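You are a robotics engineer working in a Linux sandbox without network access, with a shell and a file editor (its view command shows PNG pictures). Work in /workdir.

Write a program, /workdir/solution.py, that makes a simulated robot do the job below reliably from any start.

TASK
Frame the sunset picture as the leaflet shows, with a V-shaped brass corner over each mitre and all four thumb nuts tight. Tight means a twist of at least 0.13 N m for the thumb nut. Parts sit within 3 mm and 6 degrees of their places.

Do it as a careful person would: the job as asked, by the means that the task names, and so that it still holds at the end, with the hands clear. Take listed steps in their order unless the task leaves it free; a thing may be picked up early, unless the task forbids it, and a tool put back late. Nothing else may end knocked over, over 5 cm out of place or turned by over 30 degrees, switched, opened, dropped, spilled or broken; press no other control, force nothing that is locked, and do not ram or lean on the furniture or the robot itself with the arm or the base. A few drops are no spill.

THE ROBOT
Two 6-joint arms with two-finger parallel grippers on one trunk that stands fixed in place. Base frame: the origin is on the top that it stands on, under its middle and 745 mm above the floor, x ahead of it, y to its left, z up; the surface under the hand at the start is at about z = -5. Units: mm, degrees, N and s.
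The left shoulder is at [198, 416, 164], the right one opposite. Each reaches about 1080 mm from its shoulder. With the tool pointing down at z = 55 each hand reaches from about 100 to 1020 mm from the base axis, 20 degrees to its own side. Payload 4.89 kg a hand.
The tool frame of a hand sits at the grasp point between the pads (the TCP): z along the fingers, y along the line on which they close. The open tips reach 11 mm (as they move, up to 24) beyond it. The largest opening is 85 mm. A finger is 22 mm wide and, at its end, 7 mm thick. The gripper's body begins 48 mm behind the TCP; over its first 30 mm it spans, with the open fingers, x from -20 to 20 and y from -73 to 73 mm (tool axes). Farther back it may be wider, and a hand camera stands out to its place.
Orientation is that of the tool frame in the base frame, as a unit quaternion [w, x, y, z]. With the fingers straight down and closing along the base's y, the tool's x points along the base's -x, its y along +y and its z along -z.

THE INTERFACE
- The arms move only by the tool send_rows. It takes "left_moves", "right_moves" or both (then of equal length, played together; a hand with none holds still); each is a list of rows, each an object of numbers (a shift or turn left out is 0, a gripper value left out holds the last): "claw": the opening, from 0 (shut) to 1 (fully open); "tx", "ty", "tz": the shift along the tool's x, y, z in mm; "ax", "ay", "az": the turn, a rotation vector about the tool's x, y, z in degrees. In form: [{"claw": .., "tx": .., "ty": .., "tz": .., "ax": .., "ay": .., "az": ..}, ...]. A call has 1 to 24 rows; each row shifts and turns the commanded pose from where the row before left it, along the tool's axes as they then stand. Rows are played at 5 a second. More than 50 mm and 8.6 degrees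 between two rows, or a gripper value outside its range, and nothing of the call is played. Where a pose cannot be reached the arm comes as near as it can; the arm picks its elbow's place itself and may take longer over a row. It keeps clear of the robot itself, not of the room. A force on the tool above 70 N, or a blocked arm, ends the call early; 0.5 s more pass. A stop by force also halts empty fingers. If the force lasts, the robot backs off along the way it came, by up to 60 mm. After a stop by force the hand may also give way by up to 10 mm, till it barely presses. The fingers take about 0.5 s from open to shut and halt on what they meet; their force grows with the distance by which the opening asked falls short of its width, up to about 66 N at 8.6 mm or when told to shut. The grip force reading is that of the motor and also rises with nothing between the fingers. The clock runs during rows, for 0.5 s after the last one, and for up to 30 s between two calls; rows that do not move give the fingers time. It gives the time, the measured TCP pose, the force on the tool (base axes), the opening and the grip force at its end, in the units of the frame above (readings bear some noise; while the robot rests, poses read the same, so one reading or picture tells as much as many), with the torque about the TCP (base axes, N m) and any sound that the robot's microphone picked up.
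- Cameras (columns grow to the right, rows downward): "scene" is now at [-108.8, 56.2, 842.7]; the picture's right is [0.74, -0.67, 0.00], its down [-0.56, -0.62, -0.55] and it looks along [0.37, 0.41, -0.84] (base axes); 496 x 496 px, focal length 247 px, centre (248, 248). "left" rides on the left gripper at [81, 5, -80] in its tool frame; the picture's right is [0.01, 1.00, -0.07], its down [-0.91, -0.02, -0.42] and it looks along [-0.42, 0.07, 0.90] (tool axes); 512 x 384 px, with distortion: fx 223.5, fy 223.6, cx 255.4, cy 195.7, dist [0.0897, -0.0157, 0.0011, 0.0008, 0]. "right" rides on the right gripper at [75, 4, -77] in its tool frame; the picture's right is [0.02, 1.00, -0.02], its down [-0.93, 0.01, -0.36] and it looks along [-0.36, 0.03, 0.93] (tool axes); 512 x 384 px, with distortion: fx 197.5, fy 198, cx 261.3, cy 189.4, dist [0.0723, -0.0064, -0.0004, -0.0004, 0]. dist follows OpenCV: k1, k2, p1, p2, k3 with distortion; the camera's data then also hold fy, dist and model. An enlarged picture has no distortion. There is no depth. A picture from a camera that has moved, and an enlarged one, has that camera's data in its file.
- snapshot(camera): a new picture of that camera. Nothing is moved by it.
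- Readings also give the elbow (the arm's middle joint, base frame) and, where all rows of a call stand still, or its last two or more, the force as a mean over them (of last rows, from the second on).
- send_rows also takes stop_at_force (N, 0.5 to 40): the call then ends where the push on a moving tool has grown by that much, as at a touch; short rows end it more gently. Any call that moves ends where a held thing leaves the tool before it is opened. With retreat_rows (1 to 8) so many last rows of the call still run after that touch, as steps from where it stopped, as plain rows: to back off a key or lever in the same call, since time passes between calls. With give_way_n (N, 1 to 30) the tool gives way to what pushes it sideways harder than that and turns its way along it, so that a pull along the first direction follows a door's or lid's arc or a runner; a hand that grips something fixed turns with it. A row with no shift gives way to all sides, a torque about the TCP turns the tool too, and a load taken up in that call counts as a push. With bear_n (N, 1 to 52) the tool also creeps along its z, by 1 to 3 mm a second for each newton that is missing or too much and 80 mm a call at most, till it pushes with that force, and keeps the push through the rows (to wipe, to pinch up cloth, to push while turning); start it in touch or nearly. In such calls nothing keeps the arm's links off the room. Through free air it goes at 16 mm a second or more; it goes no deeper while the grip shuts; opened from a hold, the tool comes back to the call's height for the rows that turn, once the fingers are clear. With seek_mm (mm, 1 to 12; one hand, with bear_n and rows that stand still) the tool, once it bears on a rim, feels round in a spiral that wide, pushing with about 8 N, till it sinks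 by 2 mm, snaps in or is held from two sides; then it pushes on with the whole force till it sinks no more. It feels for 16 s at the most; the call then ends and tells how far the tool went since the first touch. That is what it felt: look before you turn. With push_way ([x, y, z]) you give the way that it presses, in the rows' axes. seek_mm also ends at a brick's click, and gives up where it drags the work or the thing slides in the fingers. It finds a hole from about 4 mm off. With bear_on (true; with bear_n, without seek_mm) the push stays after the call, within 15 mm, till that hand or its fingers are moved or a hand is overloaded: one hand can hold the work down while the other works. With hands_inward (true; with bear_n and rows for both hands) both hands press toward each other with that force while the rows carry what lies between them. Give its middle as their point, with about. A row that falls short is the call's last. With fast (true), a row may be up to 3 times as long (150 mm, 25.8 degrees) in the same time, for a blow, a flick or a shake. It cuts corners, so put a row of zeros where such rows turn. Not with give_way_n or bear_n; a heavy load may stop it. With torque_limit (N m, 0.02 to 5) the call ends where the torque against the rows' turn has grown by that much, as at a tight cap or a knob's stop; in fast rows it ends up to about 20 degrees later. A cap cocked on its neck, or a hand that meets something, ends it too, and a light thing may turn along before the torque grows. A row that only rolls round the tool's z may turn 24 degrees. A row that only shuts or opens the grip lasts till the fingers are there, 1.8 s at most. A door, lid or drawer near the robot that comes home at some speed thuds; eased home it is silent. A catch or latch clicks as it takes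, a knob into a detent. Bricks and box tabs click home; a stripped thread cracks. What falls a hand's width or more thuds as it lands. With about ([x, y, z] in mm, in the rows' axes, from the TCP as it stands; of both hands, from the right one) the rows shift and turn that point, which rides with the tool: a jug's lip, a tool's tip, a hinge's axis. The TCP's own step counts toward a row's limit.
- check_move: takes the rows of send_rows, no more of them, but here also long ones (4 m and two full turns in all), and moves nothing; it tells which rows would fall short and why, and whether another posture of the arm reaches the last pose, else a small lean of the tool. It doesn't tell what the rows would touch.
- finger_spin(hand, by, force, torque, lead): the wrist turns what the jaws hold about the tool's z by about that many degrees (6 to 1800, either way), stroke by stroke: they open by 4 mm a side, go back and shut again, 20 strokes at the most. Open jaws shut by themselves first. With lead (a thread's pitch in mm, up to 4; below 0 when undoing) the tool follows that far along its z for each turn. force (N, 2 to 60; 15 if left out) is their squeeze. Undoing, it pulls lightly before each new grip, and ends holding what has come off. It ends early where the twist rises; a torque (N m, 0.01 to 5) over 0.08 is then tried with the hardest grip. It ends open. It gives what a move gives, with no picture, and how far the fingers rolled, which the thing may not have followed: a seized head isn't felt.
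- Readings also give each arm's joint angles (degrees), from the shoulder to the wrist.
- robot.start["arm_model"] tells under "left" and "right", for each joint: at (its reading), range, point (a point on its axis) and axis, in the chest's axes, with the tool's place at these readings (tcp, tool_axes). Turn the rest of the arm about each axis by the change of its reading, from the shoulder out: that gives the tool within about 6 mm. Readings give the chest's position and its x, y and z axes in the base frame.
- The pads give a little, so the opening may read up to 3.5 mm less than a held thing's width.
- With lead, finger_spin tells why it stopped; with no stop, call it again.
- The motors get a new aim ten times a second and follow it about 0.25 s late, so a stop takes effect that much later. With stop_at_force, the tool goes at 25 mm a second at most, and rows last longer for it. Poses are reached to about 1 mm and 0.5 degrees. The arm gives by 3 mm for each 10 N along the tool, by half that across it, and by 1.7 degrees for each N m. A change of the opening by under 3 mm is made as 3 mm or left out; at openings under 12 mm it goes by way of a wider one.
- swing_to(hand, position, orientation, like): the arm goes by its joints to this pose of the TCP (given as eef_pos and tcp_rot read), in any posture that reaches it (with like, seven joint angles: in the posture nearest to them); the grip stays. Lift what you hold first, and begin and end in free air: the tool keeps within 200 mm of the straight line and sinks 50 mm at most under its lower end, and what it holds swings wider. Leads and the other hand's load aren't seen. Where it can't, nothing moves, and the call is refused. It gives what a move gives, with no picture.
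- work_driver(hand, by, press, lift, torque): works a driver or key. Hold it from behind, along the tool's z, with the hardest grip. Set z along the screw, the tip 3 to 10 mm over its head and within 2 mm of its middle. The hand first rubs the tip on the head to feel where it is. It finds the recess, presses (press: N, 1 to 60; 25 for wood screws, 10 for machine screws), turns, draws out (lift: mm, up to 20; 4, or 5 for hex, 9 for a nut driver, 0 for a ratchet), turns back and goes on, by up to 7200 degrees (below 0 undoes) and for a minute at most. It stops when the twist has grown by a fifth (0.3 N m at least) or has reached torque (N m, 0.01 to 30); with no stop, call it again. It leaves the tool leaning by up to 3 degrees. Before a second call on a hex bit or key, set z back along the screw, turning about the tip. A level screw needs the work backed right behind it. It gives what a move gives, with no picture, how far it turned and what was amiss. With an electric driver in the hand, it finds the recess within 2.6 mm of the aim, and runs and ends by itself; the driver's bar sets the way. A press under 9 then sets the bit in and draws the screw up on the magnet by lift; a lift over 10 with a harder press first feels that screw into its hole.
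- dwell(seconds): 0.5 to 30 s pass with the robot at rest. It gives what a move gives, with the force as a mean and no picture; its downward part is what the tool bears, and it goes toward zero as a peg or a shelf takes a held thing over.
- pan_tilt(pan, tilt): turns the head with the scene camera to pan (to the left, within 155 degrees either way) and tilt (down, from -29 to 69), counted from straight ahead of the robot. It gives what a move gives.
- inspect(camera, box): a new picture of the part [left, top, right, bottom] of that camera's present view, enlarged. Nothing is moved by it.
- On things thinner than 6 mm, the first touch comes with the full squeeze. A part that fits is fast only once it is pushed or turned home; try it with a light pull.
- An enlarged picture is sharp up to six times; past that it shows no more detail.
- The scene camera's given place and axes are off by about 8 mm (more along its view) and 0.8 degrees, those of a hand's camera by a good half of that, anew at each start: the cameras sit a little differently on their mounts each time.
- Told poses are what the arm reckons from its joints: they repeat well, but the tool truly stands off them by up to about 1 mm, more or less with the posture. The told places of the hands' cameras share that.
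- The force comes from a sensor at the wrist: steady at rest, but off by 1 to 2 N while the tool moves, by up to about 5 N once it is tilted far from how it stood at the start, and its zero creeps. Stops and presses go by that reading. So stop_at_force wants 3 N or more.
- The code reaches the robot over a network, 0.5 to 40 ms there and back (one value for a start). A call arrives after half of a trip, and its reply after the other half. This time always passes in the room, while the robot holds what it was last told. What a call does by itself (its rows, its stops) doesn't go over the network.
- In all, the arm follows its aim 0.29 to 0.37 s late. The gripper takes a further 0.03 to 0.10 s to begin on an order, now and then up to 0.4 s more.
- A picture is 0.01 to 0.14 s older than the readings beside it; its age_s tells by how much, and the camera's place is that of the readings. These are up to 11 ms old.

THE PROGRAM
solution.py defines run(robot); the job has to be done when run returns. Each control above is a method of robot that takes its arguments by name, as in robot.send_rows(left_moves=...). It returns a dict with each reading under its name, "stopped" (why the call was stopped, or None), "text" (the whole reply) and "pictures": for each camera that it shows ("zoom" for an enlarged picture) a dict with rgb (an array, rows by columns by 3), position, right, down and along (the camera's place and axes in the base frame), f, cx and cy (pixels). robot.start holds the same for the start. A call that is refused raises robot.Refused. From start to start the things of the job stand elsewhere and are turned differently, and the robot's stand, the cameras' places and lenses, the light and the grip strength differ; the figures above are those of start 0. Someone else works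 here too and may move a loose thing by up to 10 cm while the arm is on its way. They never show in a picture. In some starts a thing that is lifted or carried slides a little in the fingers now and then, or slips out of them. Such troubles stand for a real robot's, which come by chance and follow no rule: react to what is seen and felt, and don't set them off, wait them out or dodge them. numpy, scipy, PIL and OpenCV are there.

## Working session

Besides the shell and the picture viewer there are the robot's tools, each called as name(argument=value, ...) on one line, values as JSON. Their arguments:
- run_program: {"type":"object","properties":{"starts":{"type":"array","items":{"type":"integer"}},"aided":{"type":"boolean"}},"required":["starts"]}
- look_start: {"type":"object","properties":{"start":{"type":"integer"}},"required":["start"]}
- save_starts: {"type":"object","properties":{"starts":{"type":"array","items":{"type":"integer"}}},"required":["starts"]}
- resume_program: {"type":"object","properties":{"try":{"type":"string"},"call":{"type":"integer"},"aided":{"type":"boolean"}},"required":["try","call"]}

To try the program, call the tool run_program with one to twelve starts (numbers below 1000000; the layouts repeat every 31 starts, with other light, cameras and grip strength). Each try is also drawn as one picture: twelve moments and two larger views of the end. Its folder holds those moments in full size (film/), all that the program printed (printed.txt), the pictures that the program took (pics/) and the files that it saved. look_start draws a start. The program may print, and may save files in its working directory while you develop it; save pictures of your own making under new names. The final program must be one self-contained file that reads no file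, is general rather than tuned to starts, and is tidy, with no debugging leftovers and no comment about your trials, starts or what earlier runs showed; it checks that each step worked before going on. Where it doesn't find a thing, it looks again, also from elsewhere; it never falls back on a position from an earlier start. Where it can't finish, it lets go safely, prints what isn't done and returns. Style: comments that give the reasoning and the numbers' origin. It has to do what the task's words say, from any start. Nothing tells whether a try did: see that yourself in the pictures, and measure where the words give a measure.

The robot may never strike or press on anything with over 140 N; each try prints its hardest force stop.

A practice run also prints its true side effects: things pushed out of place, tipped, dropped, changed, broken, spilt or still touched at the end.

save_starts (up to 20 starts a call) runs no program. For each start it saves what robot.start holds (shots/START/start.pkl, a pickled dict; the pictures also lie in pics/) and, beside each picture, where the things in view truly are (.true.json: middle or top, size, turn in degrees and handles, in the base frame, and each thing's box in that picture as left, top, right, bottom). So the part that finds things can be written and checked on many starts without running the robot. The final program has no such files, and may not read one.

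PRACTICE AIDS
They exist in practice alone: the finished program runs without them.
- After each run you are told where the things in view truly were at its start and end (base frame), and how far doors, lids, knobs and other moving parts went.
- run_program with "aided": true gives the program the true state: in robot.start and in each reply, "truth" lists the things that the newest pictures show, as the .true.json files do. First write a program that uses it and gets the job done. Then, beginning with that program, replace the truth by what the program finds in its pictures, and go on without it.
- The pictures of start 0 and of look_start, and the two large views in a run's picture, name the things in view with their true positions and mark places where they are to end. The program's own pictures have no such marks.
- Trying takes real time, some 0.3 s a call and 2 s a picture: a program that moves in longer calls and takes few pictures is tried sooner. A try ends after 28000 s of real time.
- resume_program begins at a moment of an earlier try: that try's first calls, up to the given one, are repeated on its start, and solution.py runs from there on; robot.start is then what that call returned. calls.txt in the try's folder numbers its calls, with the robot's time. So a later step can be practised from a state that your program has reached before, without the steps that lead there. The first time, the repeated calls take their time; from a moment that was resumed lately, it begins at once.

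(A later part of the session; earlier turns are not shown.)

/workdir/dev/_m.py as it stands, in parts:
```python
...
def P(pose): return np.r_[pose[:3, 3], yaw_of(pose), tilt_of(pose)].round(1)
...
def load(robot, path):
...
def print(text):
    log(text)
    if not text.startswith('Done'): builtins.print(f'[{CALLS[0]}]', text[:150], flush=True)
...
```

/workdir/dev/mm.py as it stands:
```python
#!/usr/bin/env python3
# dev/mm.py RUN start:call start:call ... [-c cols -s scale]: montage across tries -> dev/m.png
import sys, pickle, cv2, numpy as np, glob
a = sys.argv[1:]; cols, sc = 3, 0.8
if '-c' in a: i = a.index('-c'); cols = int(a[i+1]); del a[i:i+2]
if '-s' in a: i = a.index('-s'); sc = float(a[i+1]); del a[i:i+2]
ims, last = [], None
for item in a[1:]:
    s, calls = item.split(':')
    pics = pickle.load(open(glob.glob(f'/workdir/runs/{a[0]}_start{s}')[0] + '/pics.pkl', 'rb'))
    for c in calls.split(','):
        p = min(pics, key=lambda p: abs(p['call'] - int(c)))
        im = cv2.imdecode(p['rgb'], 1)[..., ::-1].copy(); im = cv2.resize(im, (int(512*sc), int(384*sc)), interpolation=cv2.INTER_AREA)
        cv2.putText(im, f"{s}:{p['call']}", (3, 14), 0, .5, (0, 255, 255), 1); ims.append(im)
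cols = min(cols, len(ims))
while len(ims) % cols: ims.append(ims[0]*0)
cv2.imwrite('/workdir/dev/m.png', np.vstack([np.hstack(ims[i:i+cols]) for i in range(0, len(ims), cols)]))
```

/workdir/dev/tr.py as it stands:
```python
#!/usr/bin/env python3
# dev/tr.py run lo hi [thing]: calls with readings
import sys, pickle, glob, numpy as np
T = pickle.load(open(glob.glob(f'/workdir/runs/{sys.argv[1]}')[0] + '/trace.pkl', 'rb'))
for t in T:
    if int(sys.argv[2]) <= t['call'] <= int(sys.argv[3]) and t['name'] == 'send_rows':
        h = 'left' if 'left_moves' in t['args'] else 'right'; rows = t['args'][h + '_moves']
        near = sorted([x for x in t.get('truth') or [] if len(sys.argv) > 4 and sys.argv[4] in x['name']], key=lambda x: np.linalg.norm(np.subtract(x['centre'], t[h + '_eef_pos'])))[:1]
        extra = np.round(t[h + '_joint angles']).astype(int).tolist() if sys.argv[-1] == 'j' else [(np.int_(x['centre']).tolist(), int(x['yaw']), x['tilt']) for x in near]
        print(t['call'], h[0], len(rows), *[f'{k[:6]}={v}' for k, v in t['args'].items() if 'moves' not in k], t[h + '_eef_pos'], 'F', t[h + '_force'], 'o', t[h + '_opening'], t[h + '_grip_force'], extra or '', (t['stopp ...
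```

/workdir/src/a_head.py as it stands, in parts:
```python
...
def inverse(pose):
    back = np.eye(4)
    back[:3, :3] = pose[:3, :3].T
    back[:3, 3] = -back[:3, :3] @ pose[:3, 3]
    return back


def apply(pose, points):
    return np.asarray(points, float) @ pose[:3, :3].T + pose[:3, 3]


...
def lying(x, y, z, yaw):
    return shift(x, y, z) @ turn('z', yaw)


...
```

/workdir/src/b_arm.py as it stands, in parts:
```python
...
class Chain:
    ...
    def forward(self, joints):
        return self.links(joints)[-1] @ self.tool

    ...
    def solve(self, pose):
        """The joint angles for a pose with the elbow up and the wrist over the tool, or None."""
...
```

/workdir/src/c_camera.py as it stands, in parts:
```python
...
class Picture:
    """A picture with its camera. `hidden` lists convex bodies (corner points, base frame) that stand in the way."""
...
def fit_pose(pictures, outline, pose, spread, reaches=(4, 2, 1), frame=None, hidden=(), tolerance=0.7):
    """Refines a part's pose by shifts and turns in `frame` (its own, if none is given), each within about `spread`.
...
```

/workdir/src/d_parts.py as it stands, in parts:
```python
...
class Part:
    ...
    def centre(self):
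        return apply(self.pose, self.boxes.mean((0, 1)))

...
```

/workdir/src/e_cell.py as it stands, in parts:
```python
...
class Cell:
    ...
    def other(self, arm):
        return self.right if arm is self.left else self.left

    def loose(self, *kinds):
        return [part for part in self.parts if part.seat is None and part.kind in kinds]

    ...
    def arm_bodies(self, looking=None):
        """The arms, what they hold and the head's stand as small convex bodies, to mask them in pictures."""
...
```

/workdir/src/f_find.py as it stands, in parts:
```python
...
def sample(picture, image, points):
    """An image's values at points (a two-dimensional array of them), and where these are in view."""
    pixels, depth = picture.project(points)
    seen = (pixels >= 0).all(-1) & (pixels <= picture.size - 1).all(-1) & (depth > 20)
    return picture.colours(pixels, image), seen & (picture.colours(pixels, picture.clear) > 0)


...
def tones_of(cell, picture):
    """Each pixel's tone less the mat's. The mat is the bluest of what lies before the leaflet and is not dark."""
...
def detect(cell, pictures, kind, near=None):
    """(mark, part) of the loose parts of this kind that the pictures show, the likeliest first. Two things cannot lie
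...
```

View /workdir/dev/m.png

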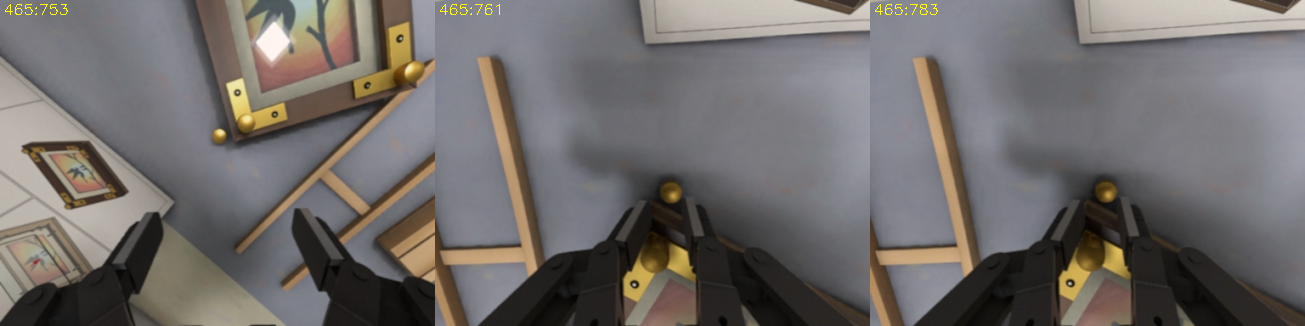

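```bash
cd /workdir
grep -n "class Picture" -A22 src/c_camera.py | cut -c1-130; cat > dev/t125.py <<'E'
exec(open('/workdir/dev/off.py').read())
def pic(run,n,arm):
    f=glob.glob(f'runs/{run}/pics/{n:03d}_*.png')[0]; d=json.load(open(f[:-3]+'json')); d['rgb']=np.array(Image.open(f).convert('RGB'))
    return Picture(d,arm.camera_error)
if __name__=='__main__' and sys.argv[0].endswith('t125.py'):
    cell=load(None,'runs/069_start468/state_13.pkl')
    builtins.print([P(p.pose) for p in cell.loose('corner')])
    for ns,z,arm in (((524,),None,cell.left),((527,),528,cell.left),((944,947),948,cell.right)):
        pics=[pic('068_start468',n,arm) for n in ns]; cell.astray=set() if len(ns)==1 else {'corner'}
        f=detect(cell,pics,'corner',np.array([183,-297,9.]))
        builtins.print(ns,[(round(m,2),P(p.pose),p.centre.round()) for m,p in f[:4]])
        if z:
            m,p=min(f,key=lambda x:np.linalg.norm(x[1].centre[:2]-[183,-297]))
            pose,share=fit_pose([pic('068_start468',z,arm)],p.outline,p.pose,(4,4,1,1e-3,1e-3,4),(4,2.5,1.5)); builtins.print('   ',P(pose),share)
E
python3 dev/t125.py; awk -F'[][ ]' '$2>=236 && $2<=280' runs/069_start471/log.txt | grep -v -E "touch|seen" | cut -c1-130 | tail -24
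```

```text
12:class Picture:
13-    """A picture with its camera. `hidden` lists convex bodies (corner points, base frame) that stand in the way."""
14-
15-    def __init__(self, data, error=np.zeros(6), hidden=()):
16-        self.rgb = np.asarray(data['rgb'], np.float32)
17-        self.told = told_pose(data)
18-        self.pose = self.told @ motion(error)
19-        self.focal = np.array([data['f'], data.get('fy', data['f'])])
20-        self.centre = np.array([data['cx'], data['cy']]) - 0.5  # the told centre counts from the pixels' corners
21-        self.distortion = np.array(data.get('dist', np.zeros(5)), float)
22-        self.size = np.array(self.rgb.shape[1::-1])
23-        self.hidden = list(hidden)
24-
25-    @property
26-    def place(self):
27-        return self.pose[:3, 3]
28-
29-    @functools.cached_property
30-    def clear(self):
31-        return self.open_view(margin=1).astype(np.float32)
32-
33-    @functools.cached_property
34-    def grain(self):
[array([ 332.6, -283.1,    6.2,  100.5,    0. ]), array([ 247.4, -285. ,    6.2,  105.7,    0. ]), array([ 170.2, -281.9,    6.2,   97.7,    0. ])]
(524,) []
(527,) [(np.float64(0.64), array([ 243. , -285. ,    6.2,  104.7,    0. ]), array([ 253., -291.,    8.])), (np.float64(0.13), array([ 412.5, -275.3,    6.2,    8. ,    0. ]), array([ 405., -285.,    8.])), (np.float64(0.11), array([ 357.1, -509.8,    6.2,   46.6,    0. ]), array([ 357., -522.,    8.])), (np.float64(0.1), array([ 151.3, -281.4,    6.2,   95.3,    0. ]), array([ 161., -289.,    8.]))]
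    [ 154.  -283.7    5.9   97.4    0. ] 0.4342105263157895
(944, 947) [(np.float64(0.47), array([ 165. , -283. ,    6.2,   98.1,    0. ]), array([ 175., -290.,    8.])), (np.float64(0.15), array([ 172. , -297.1,   31.4,   98.8,    0. ]), array([ 182., -304.,   33.])), (np.float64(0.09), array([ 162.8, -308. ,   -5.4, -176.7,    0. ]), array([ 171., -299.,   -3.])), (np.float64(0.08), array([ 313. , -519.8,   31.4,  137.4,    0. ]), array([ 325., -519.,   33.]))]
    [ 172.  -297.1   31.4   98.8    0. ] 0.0
[239 461s] measure long rail [-0.52  0.61  0.    0.    0.   -0.29] 0.77
[239 461s] plan long rail right lean 0 [ 8.51 12.6 ]
[242 468s] measure long rail [-0.36 -0.12  0.    0.   -0.   -0.01] 0.88
[245 469s] measure long rail [-0.14 -0.02  0.    0.   -0.    0.06] 0.91
[247 472s] grip long rail 24.0 24.14
[254 481s] panel [ 0.31 -0.32 -0.24] 0.99
[255 483s] in hand [ 0.78  0.04 -0.1   0.    0.04 -0.08] 0.98
[258 487s] short 16.13 [ 0.8 -0.5 -0.9]
[259 490s] wiggle 0.4 12.53 [1.2 0.1 8.2]
[260 494s] wiggle 1.2 11.23 [0.7 0.  9.6]
[261 498s] wiggle 2.2 10.73 [ 1.5 -1.7 10.4]
[262 501s] wiggle 3.2 10.43 [ 0.7 -5.7 10.9]
[262 501s] Trouble with a long rail: the long rail does not go down.
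[272 522s] panel [ 0.43  0.05 -0.09] 0.97
[272 522s] plan long rail right lean 0 [ 8.5 12.6]
[275 529s] measure long rail [-0.41  0.24  0.   -0.    0.    0.06] 0.73
[275 529s] plan long rail right lean 0 [ 8.5 12.6]
[278 533s] measure long rail [-1.1   0.14 -0.   -0.   -0.    1.65] 0.06
[278 533s] Trouble with a long rail: the long rail has moved.
```

```bash
cd /workdir && cat > dev/t126.py <<'E'
exec(open('/workdir/dev/t125.py').read())
cell=load(None,'runs/069_start468/state_15.pkl')
true=Part('corner',lying(165,-283,6.2,98),cell.scale)
face=apply(true.pose,np.array([[(-x,0,4) for x in (10,16,22)]+[(0,-x,4) for x in (10,16,22)]+[(-25,-25,4)]],float))
def posed(n):
    f=glob.glob(f'runs/068_start468/pics/{n:03d}_*.png')[0]
    if 'scene' in f: p=pic('068_start468',n,cell.left); p.pose=p.told; return p
    arm=cell.left if 'left' in f else cell.right; p=pic('068_start468',n,arm); tool=p.told@inverse(arm.mount)
    for a,q in ((arm,arm.chain.solve(tool)),(cell.other(arm),cell.other(arm).parking)):
        j=np.zeros(7); j[a.chain.used]=q; T=a.chain.forward(q); x,y,z,w=Rotation.from_matrix(T[:3,:3]).as_quat()
        cell.readings.update({a.name+'_joint angles':j,a.name+'_eef_pos':T[:3,3],a.name+'_tcp_rot':[w,x,y,z],a.name+'_opening':85})
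    p.hidden=cell.arm_bodies(arm); return p
for n in (527,606,641,674,710):
    p=posed(n); v,s=sample(p,tones_of(cell,p),face); builtins.print(n,v[0,[0,4,6]].round(2).tolist(),s.sum())
for ns in ((606,609,616,620,623,626),(641,644,651,654,657,660),(674,677,683,686,690,693),(710,713,720,724,727,730)):
    cell.astray={'corner'} if ns[0]>610 else set(); cell.parts=[p for p in cell.parts if p.seat is not None]
    f=detect(cell,[posed(n) for n in ns],'corner')
    builtins.print(ns[0],[(round(float(m),2),*np.int_(p.pose[:3,3]).tolist()) for m,p in f[:6]])
E
python3 dev/t126.py; grep -n "seen corner" runs/069_start468/log.txt | head -5 | cut -c1-100; python3 dev/tr.py 069_start471 255 266 rail | cut -c1-170; python3 dev/mm.py 069 471:250,253,271 -c 3 -s 0.85
```

```text
527 [[0.5600000023841858, 0.12999999523162842, -0.0], [0.5600000023841858, 0.12999999523162842, 0.0], [0.36000001430511475, 0.5, 0.07000000029802322]] 7
606 [[0.25999999046325684, 0.6899999976158142, 0.28999999165534973], [0.15000000596046448, 0.9599999785423279, 0.36000001430511475], [0.12999999523162842, 0.47999998927116394, 0.07000000029802322]] 7
641 [[-0.550000011920929, 1.2699999809265137, 0.4399999976158142], [-0.2199999988079071, 1.25, 0.4300000071525574], [0.03999999910593033, 0.49000000953674316, 0.07999999821186066]] 7
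674 [[0.17000000178813934, 0.7900000214576721, 0.3400000035762787], [0.38999998569488525, 0.12999999523162842, 0.009999999776482582], [0.25999999046325684, 0.4099999964237213, 0.05999999865889549]] 7
710 [[0.25999999046325684, 0.6899999976158142, 0.28999999165534973], [0.18000000715255737, 0.8899999856948853, 0.3400000035762787], [0.14000000059604645, 0.4699999988079071, 0.07999999821186066]] 7
606 [(0.3, 162, -282, 6), (0.13, 444, 354, 6), (0.12, 430, 443, 6), (0.09, 539, -63, 6), (0.09, 334, 598, 6), (0.08, 249, 534, 6)]
641 [(0.27, 191, 7, 31), (0.23, 163, -282, 6), (0.18, 212, 190, 20), (0.15, 435, 442, -5), (0.13, 447, 346, -5), (0.09, 493, -528, 6)]
674 [(0.21, 189, 7, 31), (0.17, 163, -281, 6), (0.15, 430, 441, -5), (0.13, 444, 349, 6), (0.12, 211, 188, 20), (0.1, 371, -533, -5)]
710 [(0.34, 189, 5, 31), (0.31, 163, -282, -5), (0.19, 448, 348, -5), (0.16, 432, 444, -5), (0.08, 238, 596, -5), (0.08, 249, 534, 6)]
20:[59 89s]    seen corner [ 428.2 -281.     6.2   89.7    0. ] 0.42
21:[59 89s]    seen corner [ 332.6 -283.1    6.2  100.5    0. ] 0.42
22:[59 89s]    seen corner [ 247.4 -285.     6.2  105.7    0. ] 0.41
23:[59 89s]    seen corner [ 170.2 -281.9    6.2   97.7    0. ] 0.41
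24:[59 89s]    seen corner [ 318.8 -536.3    6.2  123.1    0. ] 0.09
255 r 5 [192.4, 292.5, 98.9] F [-0.4, 0.1, -0.3] o 24.0 61.9 [([190, 313, 71], -82, 0)] 
256 r 1 [186.8, 291.9, 83.5] F [1.9, -1.2, 0.7] o 24.0 61.9 [([185, 312, 56], -83, 1)] 
257 r 7 stop_a=4.0 [186.3, 291.7, 67.3] F [1.4, -1.6, -0.8] o 24.0 61.7 [([184, 312, 40], -83, 2)] row 7: the force on the tool changed by as mu
258 r 10 stop_a=4.0 [187.7, 292.3, 63.6] F [0.8, -0.5, -0.9] o 24.0 62.1 [([185, 313, 37], -82, 2)] row 4: the force on the tool changed by as mu
259 r 15 bear_n=9 [187.4, 292.9, 60.0] F [1.2, 0.1, 8.2] o 24.0 62.0 [([185, 313, 33], -83, 2)] 
260 r 15 bear_n=9 [187.4, 293.3, 58.7] F [0.7, 0.0, 9.6] o 24.0 61.0 [([185, 313, 31], -83, 1)] 
261 r 15 bear_n=9 [187.2, 292.3, 58.2] F [1.5, -1.7, 10.4] o 24.0 61.3 [([185, 313, 30], -83, 1)] 
262 r 15 bear_n=9 [187.5, 292.3, 57.9] F [0.7, -5.7, 10.9] o 24.4 61.8 [([185, 313, 30], -83, 1)] 
263 r 2 [187.5, 292.4, 57.9] F [0.9, -4.9, 10.3] o 24.4 61.4 [([185, 313, 30], -82, 1)] 
264 r 17 [308.3, 29.1, 74.6] F [-0.1, 0.0, 0.1] o 24.4 61.4 [([290, 26, 44], 11, 9)] 
265 r 1 [306.5, 27.6, 77.4] F [-0.4, 0.1, -0.2] o 24.4 62.0 [([288, 25, 47], 11, 9)] 
266 r 15 stop_a=4.0 [306.6, 28.5, 34.9] F [-0.9, -0.6, 1.3] o 24.0 61.3 [([287, 25, 7], 11, 0)] row 15: the force on the tool changed by as m
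```

View /workdir/dev/m.png

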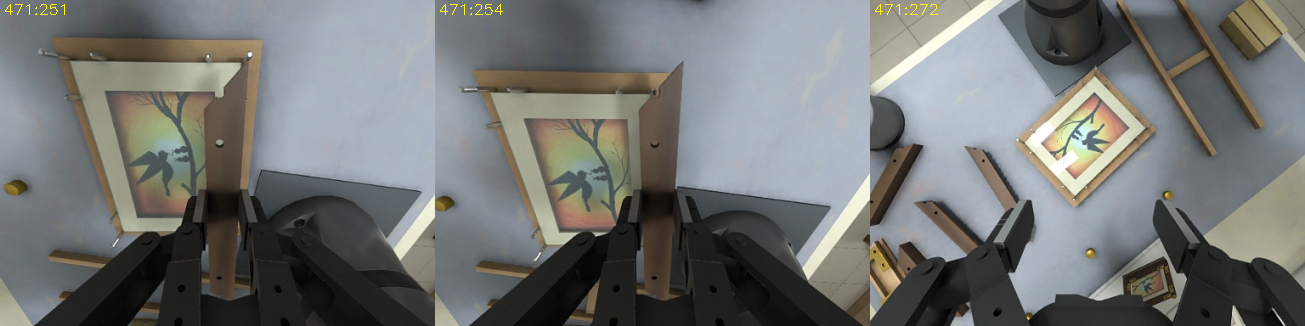

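```bash
cd /workdir && cp old/final_v3.py solution.py && python3 -c "import ast;ast.parse(open('solution.py').read())" && wc solution.py && diff -rq src old/src_v3; wc -l src/*
```

```text
  2866  20563 153440 solution.py
   107 src/a_head.py
   261 src/b_arm.py
   215 src/c_camera.py
   134 src/d_parts.py
   329 src/e_cell.py
   352 src/f_find.py
   175 src/g_survey.py
   454 src/h_sheets.py
   375 src/i_flat.py
   146 src/j_nuts.py
   240 src/k_fallen.py
    81 src/l_sheetfall.py
    38 src/z_main.py
  2907 total
```

```bash
cd /workdir && cat src/i_flat.py
```

```text
# ---------------------------------------------------------------------------------------------------------------------
# The parts that lie flat: they are taken from above and lowered straight onto their seats

CLEARLY = 0.77  # of the edges of a part that lies as it should, at least this share fits; of a fallen one, less
HOVER = 55.0  # a carried part's underside over the panel, clear of the studs
UNDER = 5.0  # the tips reach this far under spacer and mount, for a safe hold; these drop the last bit between the pins
ENGAGED = 6.2  # a nut's height over its seat when its thread meets the stud's; on top of the stud it is 9.5


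def grip_width(part):
    return {**BAR, 'corner': 2 * LEG_HALF, 'nut': 2 * NUT_RADIUS}.get(part.kind, RAIL_OUT + RAIL_IN) * part.scale


def grips_of(part, lean):
    """The tool's poses on a part, each with a cost. Near a base or the leaflet the tool has to lean; it does so about
    the line on which the fingers close, and by 30 degrees at most toward the camera, which would get too low."""
    s, kind, width = part.scale, part.kind, grip_width(part)
    if kind in BAR:  # across a side, best the middle of a long one
        low, (a, b) = -UNDER, np.array(SHEET) * s - width / 2
        places = [(turn('z', yaw) @ shift(x, b), abs(x) / 20) for yaw in (0, 180) for x in (0, -30, 30)]
        places += [(turn('z', yaw) @ shift(y=a), 3) for yaw in (90, 270)]
    elif kind in RAIL_HALF:  # by its lip, so that the inner finger stays over the pane
        low = (RAIL_HEIGHT - RAIL_LIP) * s + 1.5
        places = [(shift(x, (RAIL_OUT - RAIL_IN) / 2 * s), abs(x) / 5) for x in (0, -20, 20)]
    elif kind == 'corner':  # across a leg
        low, out = -0.3, LEG_HALF * s + 17 + abs(lean) / 10
        places = [(lying(-out, 0, 0, 180), 0), (lying(0, -out, 0, 270), 0)]
    else:
        low, places = 3.5, [(turn('z', yaw), 0) for yaw in range(0, 180, 45)]
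    grips = []
    for (place, cost), yaw, angle in itertools.product(places, (0, 180), {lean, -lean} - {-45}):
        sin, cos = np.sin(np.radians(angle)), np.cos(np.radians(angle))  # the 22 mm wide tips then hold with a corner
        tips = shift(-11 * cos * angle / 45, 0, low + 11 * abs(sin)) @ turn('y', angle)
        hidden = 3 * (kind == 'corner' and yaw == 180)  # the knee then lies behind the fingers, for the camera
        hidden += max(0, -angle) / 8 * (kind != 'nut')  # and a low camera sees little of part and panel
        grips.append((place @ turn('z', yaw) @ tips @ shift(z=tip_reach(width)) @ DOWN, cost + hidden + lean / 3))
    return grips


def hand_room(cell, part, tools, opening, floor=-np.inf):
    """How near the fingers (22 mm wide, 7 mm thick at the end, then spreading) and the camera get to the table and to
    other parts, at one pose or several. The floor on which the part lies does not count: the tips stop on that."""
    profile = [(0, 0), (7, 0), (9, 10), (12, 22), (16, 36), (28, 48), (38, 62), (63 - opening / 2, 81)]
    fingers = [(x, side * (opening / 2 + out), tip_reach(opening) - up)
               for x in (-11, -4, 4, 11) for side in (-1, 1) for out, up in profile]
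    hand = np.r_[fingers, box_corners((60, -34, -124), (108, 39, -76))]
    points = np.concatenate([apply(tool, hand) for tool in np.reshape(tools, (-1, 4, 4))])
    points[:, 2] = np.maximum(points[:, 2], floor + 4)
    gaps = [other.distance(points).min() for other in [cell.panel, *cell.parts] if other is not part]
    return min(gaps + [points[:, 2].min() - cell.table] * bool(floor < cell.table - 50))


def is_covered(cell, arm, part, tool):
    """Whether the frame stands between the hand's camera and a part."""
    ray = np.linspace(part.centre, (tool @ arm.mount)[:3, 3], 30)
    return any(other.distance(ray).min() < 5 for other in cell.seated(*RAIL_HALF))


def plan_flat(cell, part):
    """The arm, grip and seat for a part, chosen so that the others of its kind can also get to a seat; or None.

    Room beyond 12 mm earns nothing, so a plain grip by the arm that is at work wins wherever it will do."""
    if part.kind == 'nut':  # it is round, so its grips can be lined up with the nearest base
        part.pose = lying(*part.pose[:3, 3], np.degrees(np.arctan2(*nearest_spoke(cell, [part.centre])[::-1])))
    seats = cell.free_seats(part.kind)
    parts = [part, *(other for other in cell.loose(part.kind) if other is not part)][:len(seats)]
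    best = {}
    for lean in (0, 15, 30, 45):
        for arm in cell.arms:
            putting = {}  # a round nut gives the same few tool poses again and again

            def put_ease(seat):
                tool = cell.panel.pose @ seat @ grip
                key = (tool.round(1) + 0).tobytes()
                if key not in putting:
                    putting[key] = cell.ease(arm, [tool, shift(z=45) @ tool], apply(inverse(grip), part.hull()))
                return putting[key]

            for grip, cost in grips_of(part, lean):
                cost += 2 * (arm is not cell.working)
                for i, each in enumerate(parts):
                    tool = each.pose @ grip
                    take = min(cell.ease(arm, [tool, shift(z=70) @ tool]),
                               4 * hand_room(cell, each, tool, grip_width(each) + 10, each.pose[2, 3]))
                    blind = 3 * is_covered(cell, arm, each, shift(z=16) @ tool)
                    for j, turns in enumerate(seats if take > 0 else []):
                        seat = max(turns, key=put_ease)
                        ease = min(take, put_ease(seat))
                        mark = min(4 * ease - 9, ease, 12) + 0.01 * (take + put_ease(seat)) - cost - blind
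                        if ease > 0 and mark > best.get((i, j), [-99])[0]:
                            best[i, j] = mark, arm, grip, seat
        orders = [order for order in itertools.permutations(range(len(seats)), len(parts)) if (0, order[0]) in best]
        marks = {order: [best.get(pair, [-50])[0] for pair in enumerate(order)] for order in orders}
        order = max(orders, key=lambda order: sum(marks[order]), default=None)
        if order and min(marks[order]) > 12 - (lean + 15) / 3:  # more lean could not do better
            break
    if not order:
        return None
    log('plan', part.kind, best[0, order[0]][1].name, 'lean', round(tilt_of(best[0, order[0]][2])), np.array(marks[order]))
    return best[0, order[0]][1:]


def shows_bore(picture, nut):
    """Whether a nut is upside down: the rim of its 6 mm bore is a step from light to dark; a dome's middle gleams."""
    light = np.log(picture.rgb.sum(2) + 30)
    middles = ground_grid(nut.pose @ shift(z=NUT_HEIGHT * nut.scale), *[np.arange(-3, 3.1, 0.5)] * 2).reshape(-1, 1, 3)
    inner, outer = (sample(picture, light, middles + circle(0, 0, 0, radius, count=24).points)[0]
                    for radius in (2.4 * nut.scale, 4 * nut.scale))
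    log('bore', np.percentile(outer - inner, 35, axis=1).max())
    return np.percentile(outer - inner, 35, axis=1).max() > 0.1


def measure_part(cell, arm, part, pictures, spread, reaches):
    """Refines a lying part's pose from pictures, the last one just taken. Returns the share of its edges that fit."""
    if part.kind in ('corner', 'nut'):
        pictures = [cell.enlarge(arm, pictures[-1], part.bodies(), 10)]
    if part.kind == 'nut' and 'nut' in cell.astray and spread > 2 and shows_bore(pictures[0], part):
        return 0
    if part.kind == 'nut':  # the gleams and shades on its dome are stronger than its edge, so only the material counts
        pictures[0].rgb = np.dstack([100 * brassiness(tones_of(cell, pictures[0]))] * 3)
    tip = spread if part.kind in BAR and len(pictures) > 1 else 1e-3  # these lie on bars, and may have tipped off one
    height = spread / 4 if part.kind == 'corner' else tip  # their rest is 11 to 13 mm high
    spreads = spread, spread, height, tip, tip, 1e-3 if part.kind == 'nut' else spread
    pose, share = fit_pose(pictures, part.outline, part.pose, spreads, reaches)
    log('measure', part.kind, six_of(inverse(part.pose) @ pose), share)
    part.pose = pose
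    return share


def tell_from_shadow(part, pictures):
    """A card's shadow is a ring like the card, and the black spacer's is as dark. So fits are started from places round
    about, and the one with the sharpest edges is taken."""
    flat = lying(*part.pose[:3, 3], yaw_of(part.pose))
    guesses = [part.pose] + [flat @ shift(x, y) for x in (0, -10, 10) for y in (0, -10, 10)]
    guesses = [climb(pictures, part.outline[::2], guess, TIPPING_STEPS, 4)[1] for guess in guesses]
    fits = [fit_pose(pictures, part.outline, guess, [4] * 6, (4, 2.5, 1.5))[0] for guess in guesses]
    part.pose = best_supported(pictures, part.outline, fits)[1]


def look_closely(cell, arm, part):
    """Finds a part anew from straight above; someone may have moved it since it was last seen. Returns the share of its
    edges that fit."""
    two = part.kind in BAR or part.kind in cell.astray  # two views tell the height
    for _ in range(3):
        pictures = []
        for aside in (-45, 45) if two else (0,):
            pictures += cell.view(arm, part.centre + aside * part.pose[:3, int(part.kind in RAIL_HALF)], 240)
        others = [other.centre for other in cell.loose(part.kind) if other is not part]
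        found = best_first((mark / np.hypot(80, np.linalg.norm(seen.centre - part.centre)), mark, seen)
                           for mark, seen in detect(cell, pictures, part.kind, part.centre)
                           if not any(np.linalg.norm((seen.centre - other)[:2]) < 12 for other in others))
        if not found:
            break
        _, mark, seen = found[0]
        if np.linalg.norm((seen.centre - part.centre)[:2]) < 20:
            part.pose = seen.pose
            if part.kind in BAR:
                tell_from_shadow(seen, pictures)
            share = measure_part(cell, arm, seen, pictures, 4, (4, 2.5, 1.5))
            if LOOKS[part.kind][0] == 'brass' and mark < 0.3 and share < CLEARLY:  # a joint in a pine rest reaches 0.26
                break
            if share > (0.5 if part.kind in BAR or not two else CLEARLY):
                part.pose = seen.pose
            cell.parts += [other for _, mark, other in found[1:] if mark > 0.42]  # the survey may have missed these
            return share
        cell.mistaken += [(part.kind, part.pose[:2, 3])] * (part.kind not in cell.astray)
        part.pose = seen.pose
    raise cell.forget(part, 'is not where it seemed to be')


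def take_flat(cell, arm, part, grip):
    """Takes a part, keeping an eye on it till the fingers are just above it."""
    width = grip_width(part)
    above, opening = {'corner': (25, 85), 'nut': (35, 50)}.get(part.kind, (50, width + 30))

    def watch(part, least):
        in_sight = not is_covered(cell, arm, part, arm.pose)
        if in_sight and measure_part(cell, arm, part, [cell.look(arm)], 2, (3, 1.5, 1)) < least:
            raise Trouble(f'the {part.kind} has moved')

    cell.travel(arm, drawn_back(part.pose @ grip, above), opening)
    watch(part, 0.5)
    tool, under = part.pose @ grip, UNDER * (part.kind in BAR)
    arm.line(drawn_back(tool, 16 + under), opening=width + 10)
    watch(copy.copy(part), 0.35)  # the fingers now hide too much of it for a measurement
    if arm.lower(tool, step=4):
        if arm.pose[2, 3] > tool[2, 3] + under + 2.5:
            raise Trouble(f'the fingers met something beside the {part.kind}')
        arm.line(shift(z=0.3) @ arm.aim)
    grip = grip @ shift(*(inverse(tool) @ arm.pose)[:3, 3] * [1, 0, 1])  # the fingers centre the part
    take_up(cell, arm, part, width, part.pose)
    arm.hold = grip
    if part.kind in BAR:  # if it has tipped, the way has to allow for its lowest corner
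        measure_hold(arm, part, [from_tool(arm, cell.look(arm))])


def from_tool(arm, picture):
    """The picture with its camera placed in the tool's frame, in which a held part stands still."""
    picture, back = copy.copy(picture), inverse(arm.pose)
    picture.pose, picture.hidden = back @ picture.pose, [apply(back, body) for body in picture.hidden]
    return picture


def centre_on_stud(cell, arm, picture, seat):
    """Rails and corners have play, so the aim is taken at the stud itself: a flat top 3 mm wide, a 1 mm chamfer."""
    tip = pose = cell.panel.pose @ shift(*seat[:2, 3], STUD[2] * cell.scale)
    close = cell.enlarge(arm, picture, tip[:3, 3], 8)
    rings = (circle(0, 0, 0, 1.5, count=24) + circle(0, 0, -1, 2.5, count=40)).scaled(cell.scale)
    for steps in (np.arange(-3.5, 3.6, 0.25), np.arange(-0.3, 0.31, 0.1)):
        support, pose = best_supported([close], rings, [pose @ shift(x, y) for x in steps for y in steps])
    log('stud', (pose - tip)[:2, 3], support)
    DEBUG.append(('stud', close.call, tip, pose))
    if support > 0.3:
        cell.set_panel(shift(*(pose - tip)[:2, 3]) @ cell.panel.pose)


def measure_hold(arm, part, pictures):
    """Finds how a part lies in the fingers. The pads fix it across them, but thin card may droop; and if the edges
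    don't fit, it has slid down or swung between them."""
    fingers, droop = shift(z=tip_reach(arm.opening) - 3), 1.0 if part.kind in BAR else 0.1
    outline = {'nut': part.outline, 'corner': Outline(*part.outline.columns()[:3])}.get(part.kind, part.outline.solid())
    turns = (1e-3,) * 3 if part.kind == 'nut' else (droop, 0.15, 0.15)
    pose, share = fit_pose(pictures, outline, inverse(arm.hold), (0.5, 0.3, 0.2, *turns), (2.5, 1.5, 1), fingers)
    if share < 0.9 and part.kind != 'nut':
        guesses = [fingers @ turn('y', swing) @ inverse(arm.hold @ fingers) for swing in range(-10, 11, 5)]
        fits = [fit_pose(pictures[-1:], outline, guess, (1, 0.3, 2, droop, 3, 0.2), (5, 3, 2, 1.5, 1), fingers)
                for guess in guesses]
        pose, share = max([(pose, share)] + [(slid, fit - 0.07) for slid, fit in fits], key=lambda pair: pair[1])
    log('in hand', six_of(inverse(fingers) @ pose @ arm.hold @ fingers), share)
    if share < 0.55:
        raise Trouble(f'the {part.kind} has shifted in the fingers')
    arm.hold = inverse(pose)


def aim_flat(cell, arm, part, seat):
    """Carries a part over its seat, measuring the panel and the part in the fingers on the way."""
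    hover, small, held = shift(z=HOVER * cell.scale - seat[2, 3]) @ seat @ arm.hold, part.kind in ('corner', 'nut'), []
    camera = (hover @ arm.mount)[:3, 3]
    sight = (camera - hover[:3, 2] * (camera[2] - STUD[2] * cell.scale) / hover[2, 2])[:2]

    def has_room(stop):
        spoke = nearest_spoke(cell, apply(stop, arm.load))
        return np.linalg.norm(spoke) > BULGE and cell.ease(arm, [stop], arm.load) > 8

    def look_at(place):
        stops = [cell.panel.pose @ shift(*share * (place - sight)) @ hover for share in (1, 0.7, 0.4, 0)]
        cell.travel(arm, next(filter(has_room, stops), stops[-1]))
        part.pose = arm.pose @ inverse(arm.hold)
        picture = cell.look(arm)
        held.append(from_tool(arm, cell.enlarge(arm, picture, part.bodies(), 8) if small else picture))
        picture.hidden += part.bodies()
        return picture

    # The hand first stops where its camera looks at the middle of the panel, and so sees edges all round. Spacer and
    # mount would hide the panel's near end from there, so that is looked at through their window.
    first = np.clip(sight, (-65, -40), (65, 40)) + 75 * hover[:2, 0] * (part.kind in BAR)
    for least in (0.72, 0.55):
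        pictures = [look_at(first), look_at(seat[:2, 3] if small else sight)]
        if measure_panel(cell, pictures, cell.panel.pose, (3, 2, 1.5), least):
            break
        find_panel_again(cell, arm)
    else:
        raise Trouble('the back panel cannot be measured')
    if small:
        centre_on_stud(cell, arm, pictures[1], seat)
    cell.travel(arm, cell.panel.pose @ hover)
    measure_hold(arm, part, held[-2:])


def press_in(cell, arm, part, seat):
    """Lowers a part onto its pins or its stud. Returns how much too high it then seems."""
    s, place = cell.scale, cell.panel.pose @ seat
    goal = shift(z=ENGAGED * s * (part.kind == 'nut')) @ place @ arm.hold
    if part.kind in RAIL_HALF:
        # A rail goes down 7 mm outside its place and then in between its neighbours, before the pins reach its holes.
        out = 7 * place[:3, 1]
        arm.line(shift(*out + [0, 0, (STUD[2] + 3) * s]) @ goal)
        if not arm.lower(shift(*out + [0, 0, 16.5 * s]) @ goal):
            arm.play([shift(*share * out + [0, 0, 16.5 * s]) @ goal for share in (0.7, 0.4, 0.2, 0, 0)])
    else:
        arm.settle(shift(z=(STUD[2] + 3) * s - seat[2, 3]) @ place @ arm.hold)
    arm.lower(shift(z=-2) @ goal, step=2.5)
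    log('short', arm.pose[2, 3] - goal[2, 3], arm.force)
    force, home = 4 if part.kind in (*BAR, 'nut') else 9, goal[2, 3] + UNDER * (part.kind in BAR)
    if arm.pose[2, 3] > home + 0.8:  # heights are known to about 1 mm
        ease_home(arm, home + 1.8, force)
    # On top of its stud a nut is 3 mm too high; on their pins a corner is 5 mm and the others 13 or more. Less than
    # that comes of a slide in the fingers.
    if arm.pose[2, 3] > home + {'nut': 1.8, 'corner': 3.8}.get(part.kind, 6):
        raise Trouble(f'the {part.kind} does not go down')
    return arm.pose[2, 3] - home


def set_in(cell, arm, part, seat):
    """Leaves a part on its seat. True if it was felt to go all the way down."""
    down = False
    with contextlib.suppress(Slipped):  # from here, it may well have dropped into place
        down = press_in(cell, arm, part, seat) < 1.8
        arm.grip(grip_width(part) + 24)  # a part may cling to a pad: at this width the pins strip it off
    arm.held = None
    note_seated(cell, part, seat)
    arm.rise(35)
    return down


def is_on_seat(cell, arm, part):
    """Sees from above whether a rail or a corner is on its seat. A glare may hide it, so it gets a second look."""
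    play = 1, 1, 1e-3, 1e-3, 1e-3, 1
    for point in (cell.panel.pose[:3, 3], part.centre):
        pictures = cell.view(arm, point, 230)
        if not measure_panel(cell, pictures, cell.panel.pose, (6, 3, 1.5)):
            pictures = find_panel_again(cell, arm)
        _, share = fit_pose(pictures, part.outline.solid(), part.pose, play, (3, 2), tolerance=1.2)
        log('seat', part.kind, six_of(inverse(part.pose) @ _)[[0, 1, 5]], share)
        if share > 0.45:
            return True
    return False


def choose_flat(cell, kind):
    """A loose part of this kind, measured and lying as it should, and the plan for it."""
    if cell.attempt > 1:
        cell.astray.add(kind)
    if cell.attempt:  # the last attempt may have pushed the frame, whose own parts must not be taken for loose ones
        with contextlib.suppress(Trouble):  # a fallen card may hide it
            find_panel_again(cell, cell.working)
    if not cell.loose(kind):
        take_stock(cell, survey(cell))
    if not cell.loose(kind):
        raise Trouble(f'no {kind} is in sight')
    part = cell.loose(kind)[0]
    for looks in range(8):
        plan, stray = plan_flat(cell, part), kind in cell.astray - BAR.keys()
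        cell.change_to(plan[0] if plan else cell.handiest(part.centre))
        share = look_closely(cell, cell.working, part)
        if share < 0.5 and not stray:
            raise cell.forget(part, 'is not where it seemed to be')
        doubted = stray and (share < CLEARLY or cell.attempt % 4 == 3 and not looks)  # or it keeps failing as it lies
        if not doubted or set_right(cell, part):
            plan = plan_flat(cell, part)
            if plan:
                return part, plan
            cell.astray.add(kind)  # it may tip over as it is fetched
            fetch(cell, part)
    raise cell.forget(part, 'cannot be brought to lie as it should')


def put_flat(cell, kind):
    part, (arm, grip, seat) = choose_flat(cell, kind)
    cell.change_to(arm)
    take_flat(cell, arm, part, grip)
    aim_flat(cell, arm, part, seat)
    down = set_in(cell, arm, part, seat)
    if kind in (*RAIL_HALF, 'corner') and not is_on_seat(cell, arm, part):
        raise cell.unseat(part, 'is not on its seat')
    if not down and kind not in BAR:
        # Where to feel its top. Over an empty seat the fingers get at least 4 mm lower.
        top = {'corner': (-PIN_GAP / 2, 0, BRASS), 'nut': (0, 0, ENGAGED + NUT_HEIGHT)}.get(kind, (0, 8, RAIL_HEIGHT))
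        if feels_wrong(cell, part.pose @ shift(*np.array(top) * part.scale)):
            raise cell.unseat(part, 'is not down on its seat')
    cell.astray.discard(kind)
    cell.spot = None


def put_card(cell, kind):
    """Spacer or mount. The side that was held went down by feel; the far one could still hang on a pin."""
    if not cell.seated(kind):
        put_flat(cell, kind)
    part = cell.seated(kind)[0]
    a, b = (np.array(SHEET) - BAR[kind] / 2) * cell.scale
    hand = apply(inverse(part.pose), cell.working.pose[:3, 3])[:2]
    if not lies_flat(cell, part, sorted([(0, b), (0, -b), (a, 0), (-a, 0)], key=lambda place: hand @ place)[:2]):
        raise cell.unseat(part, 'does not lie flat on the panel')
```

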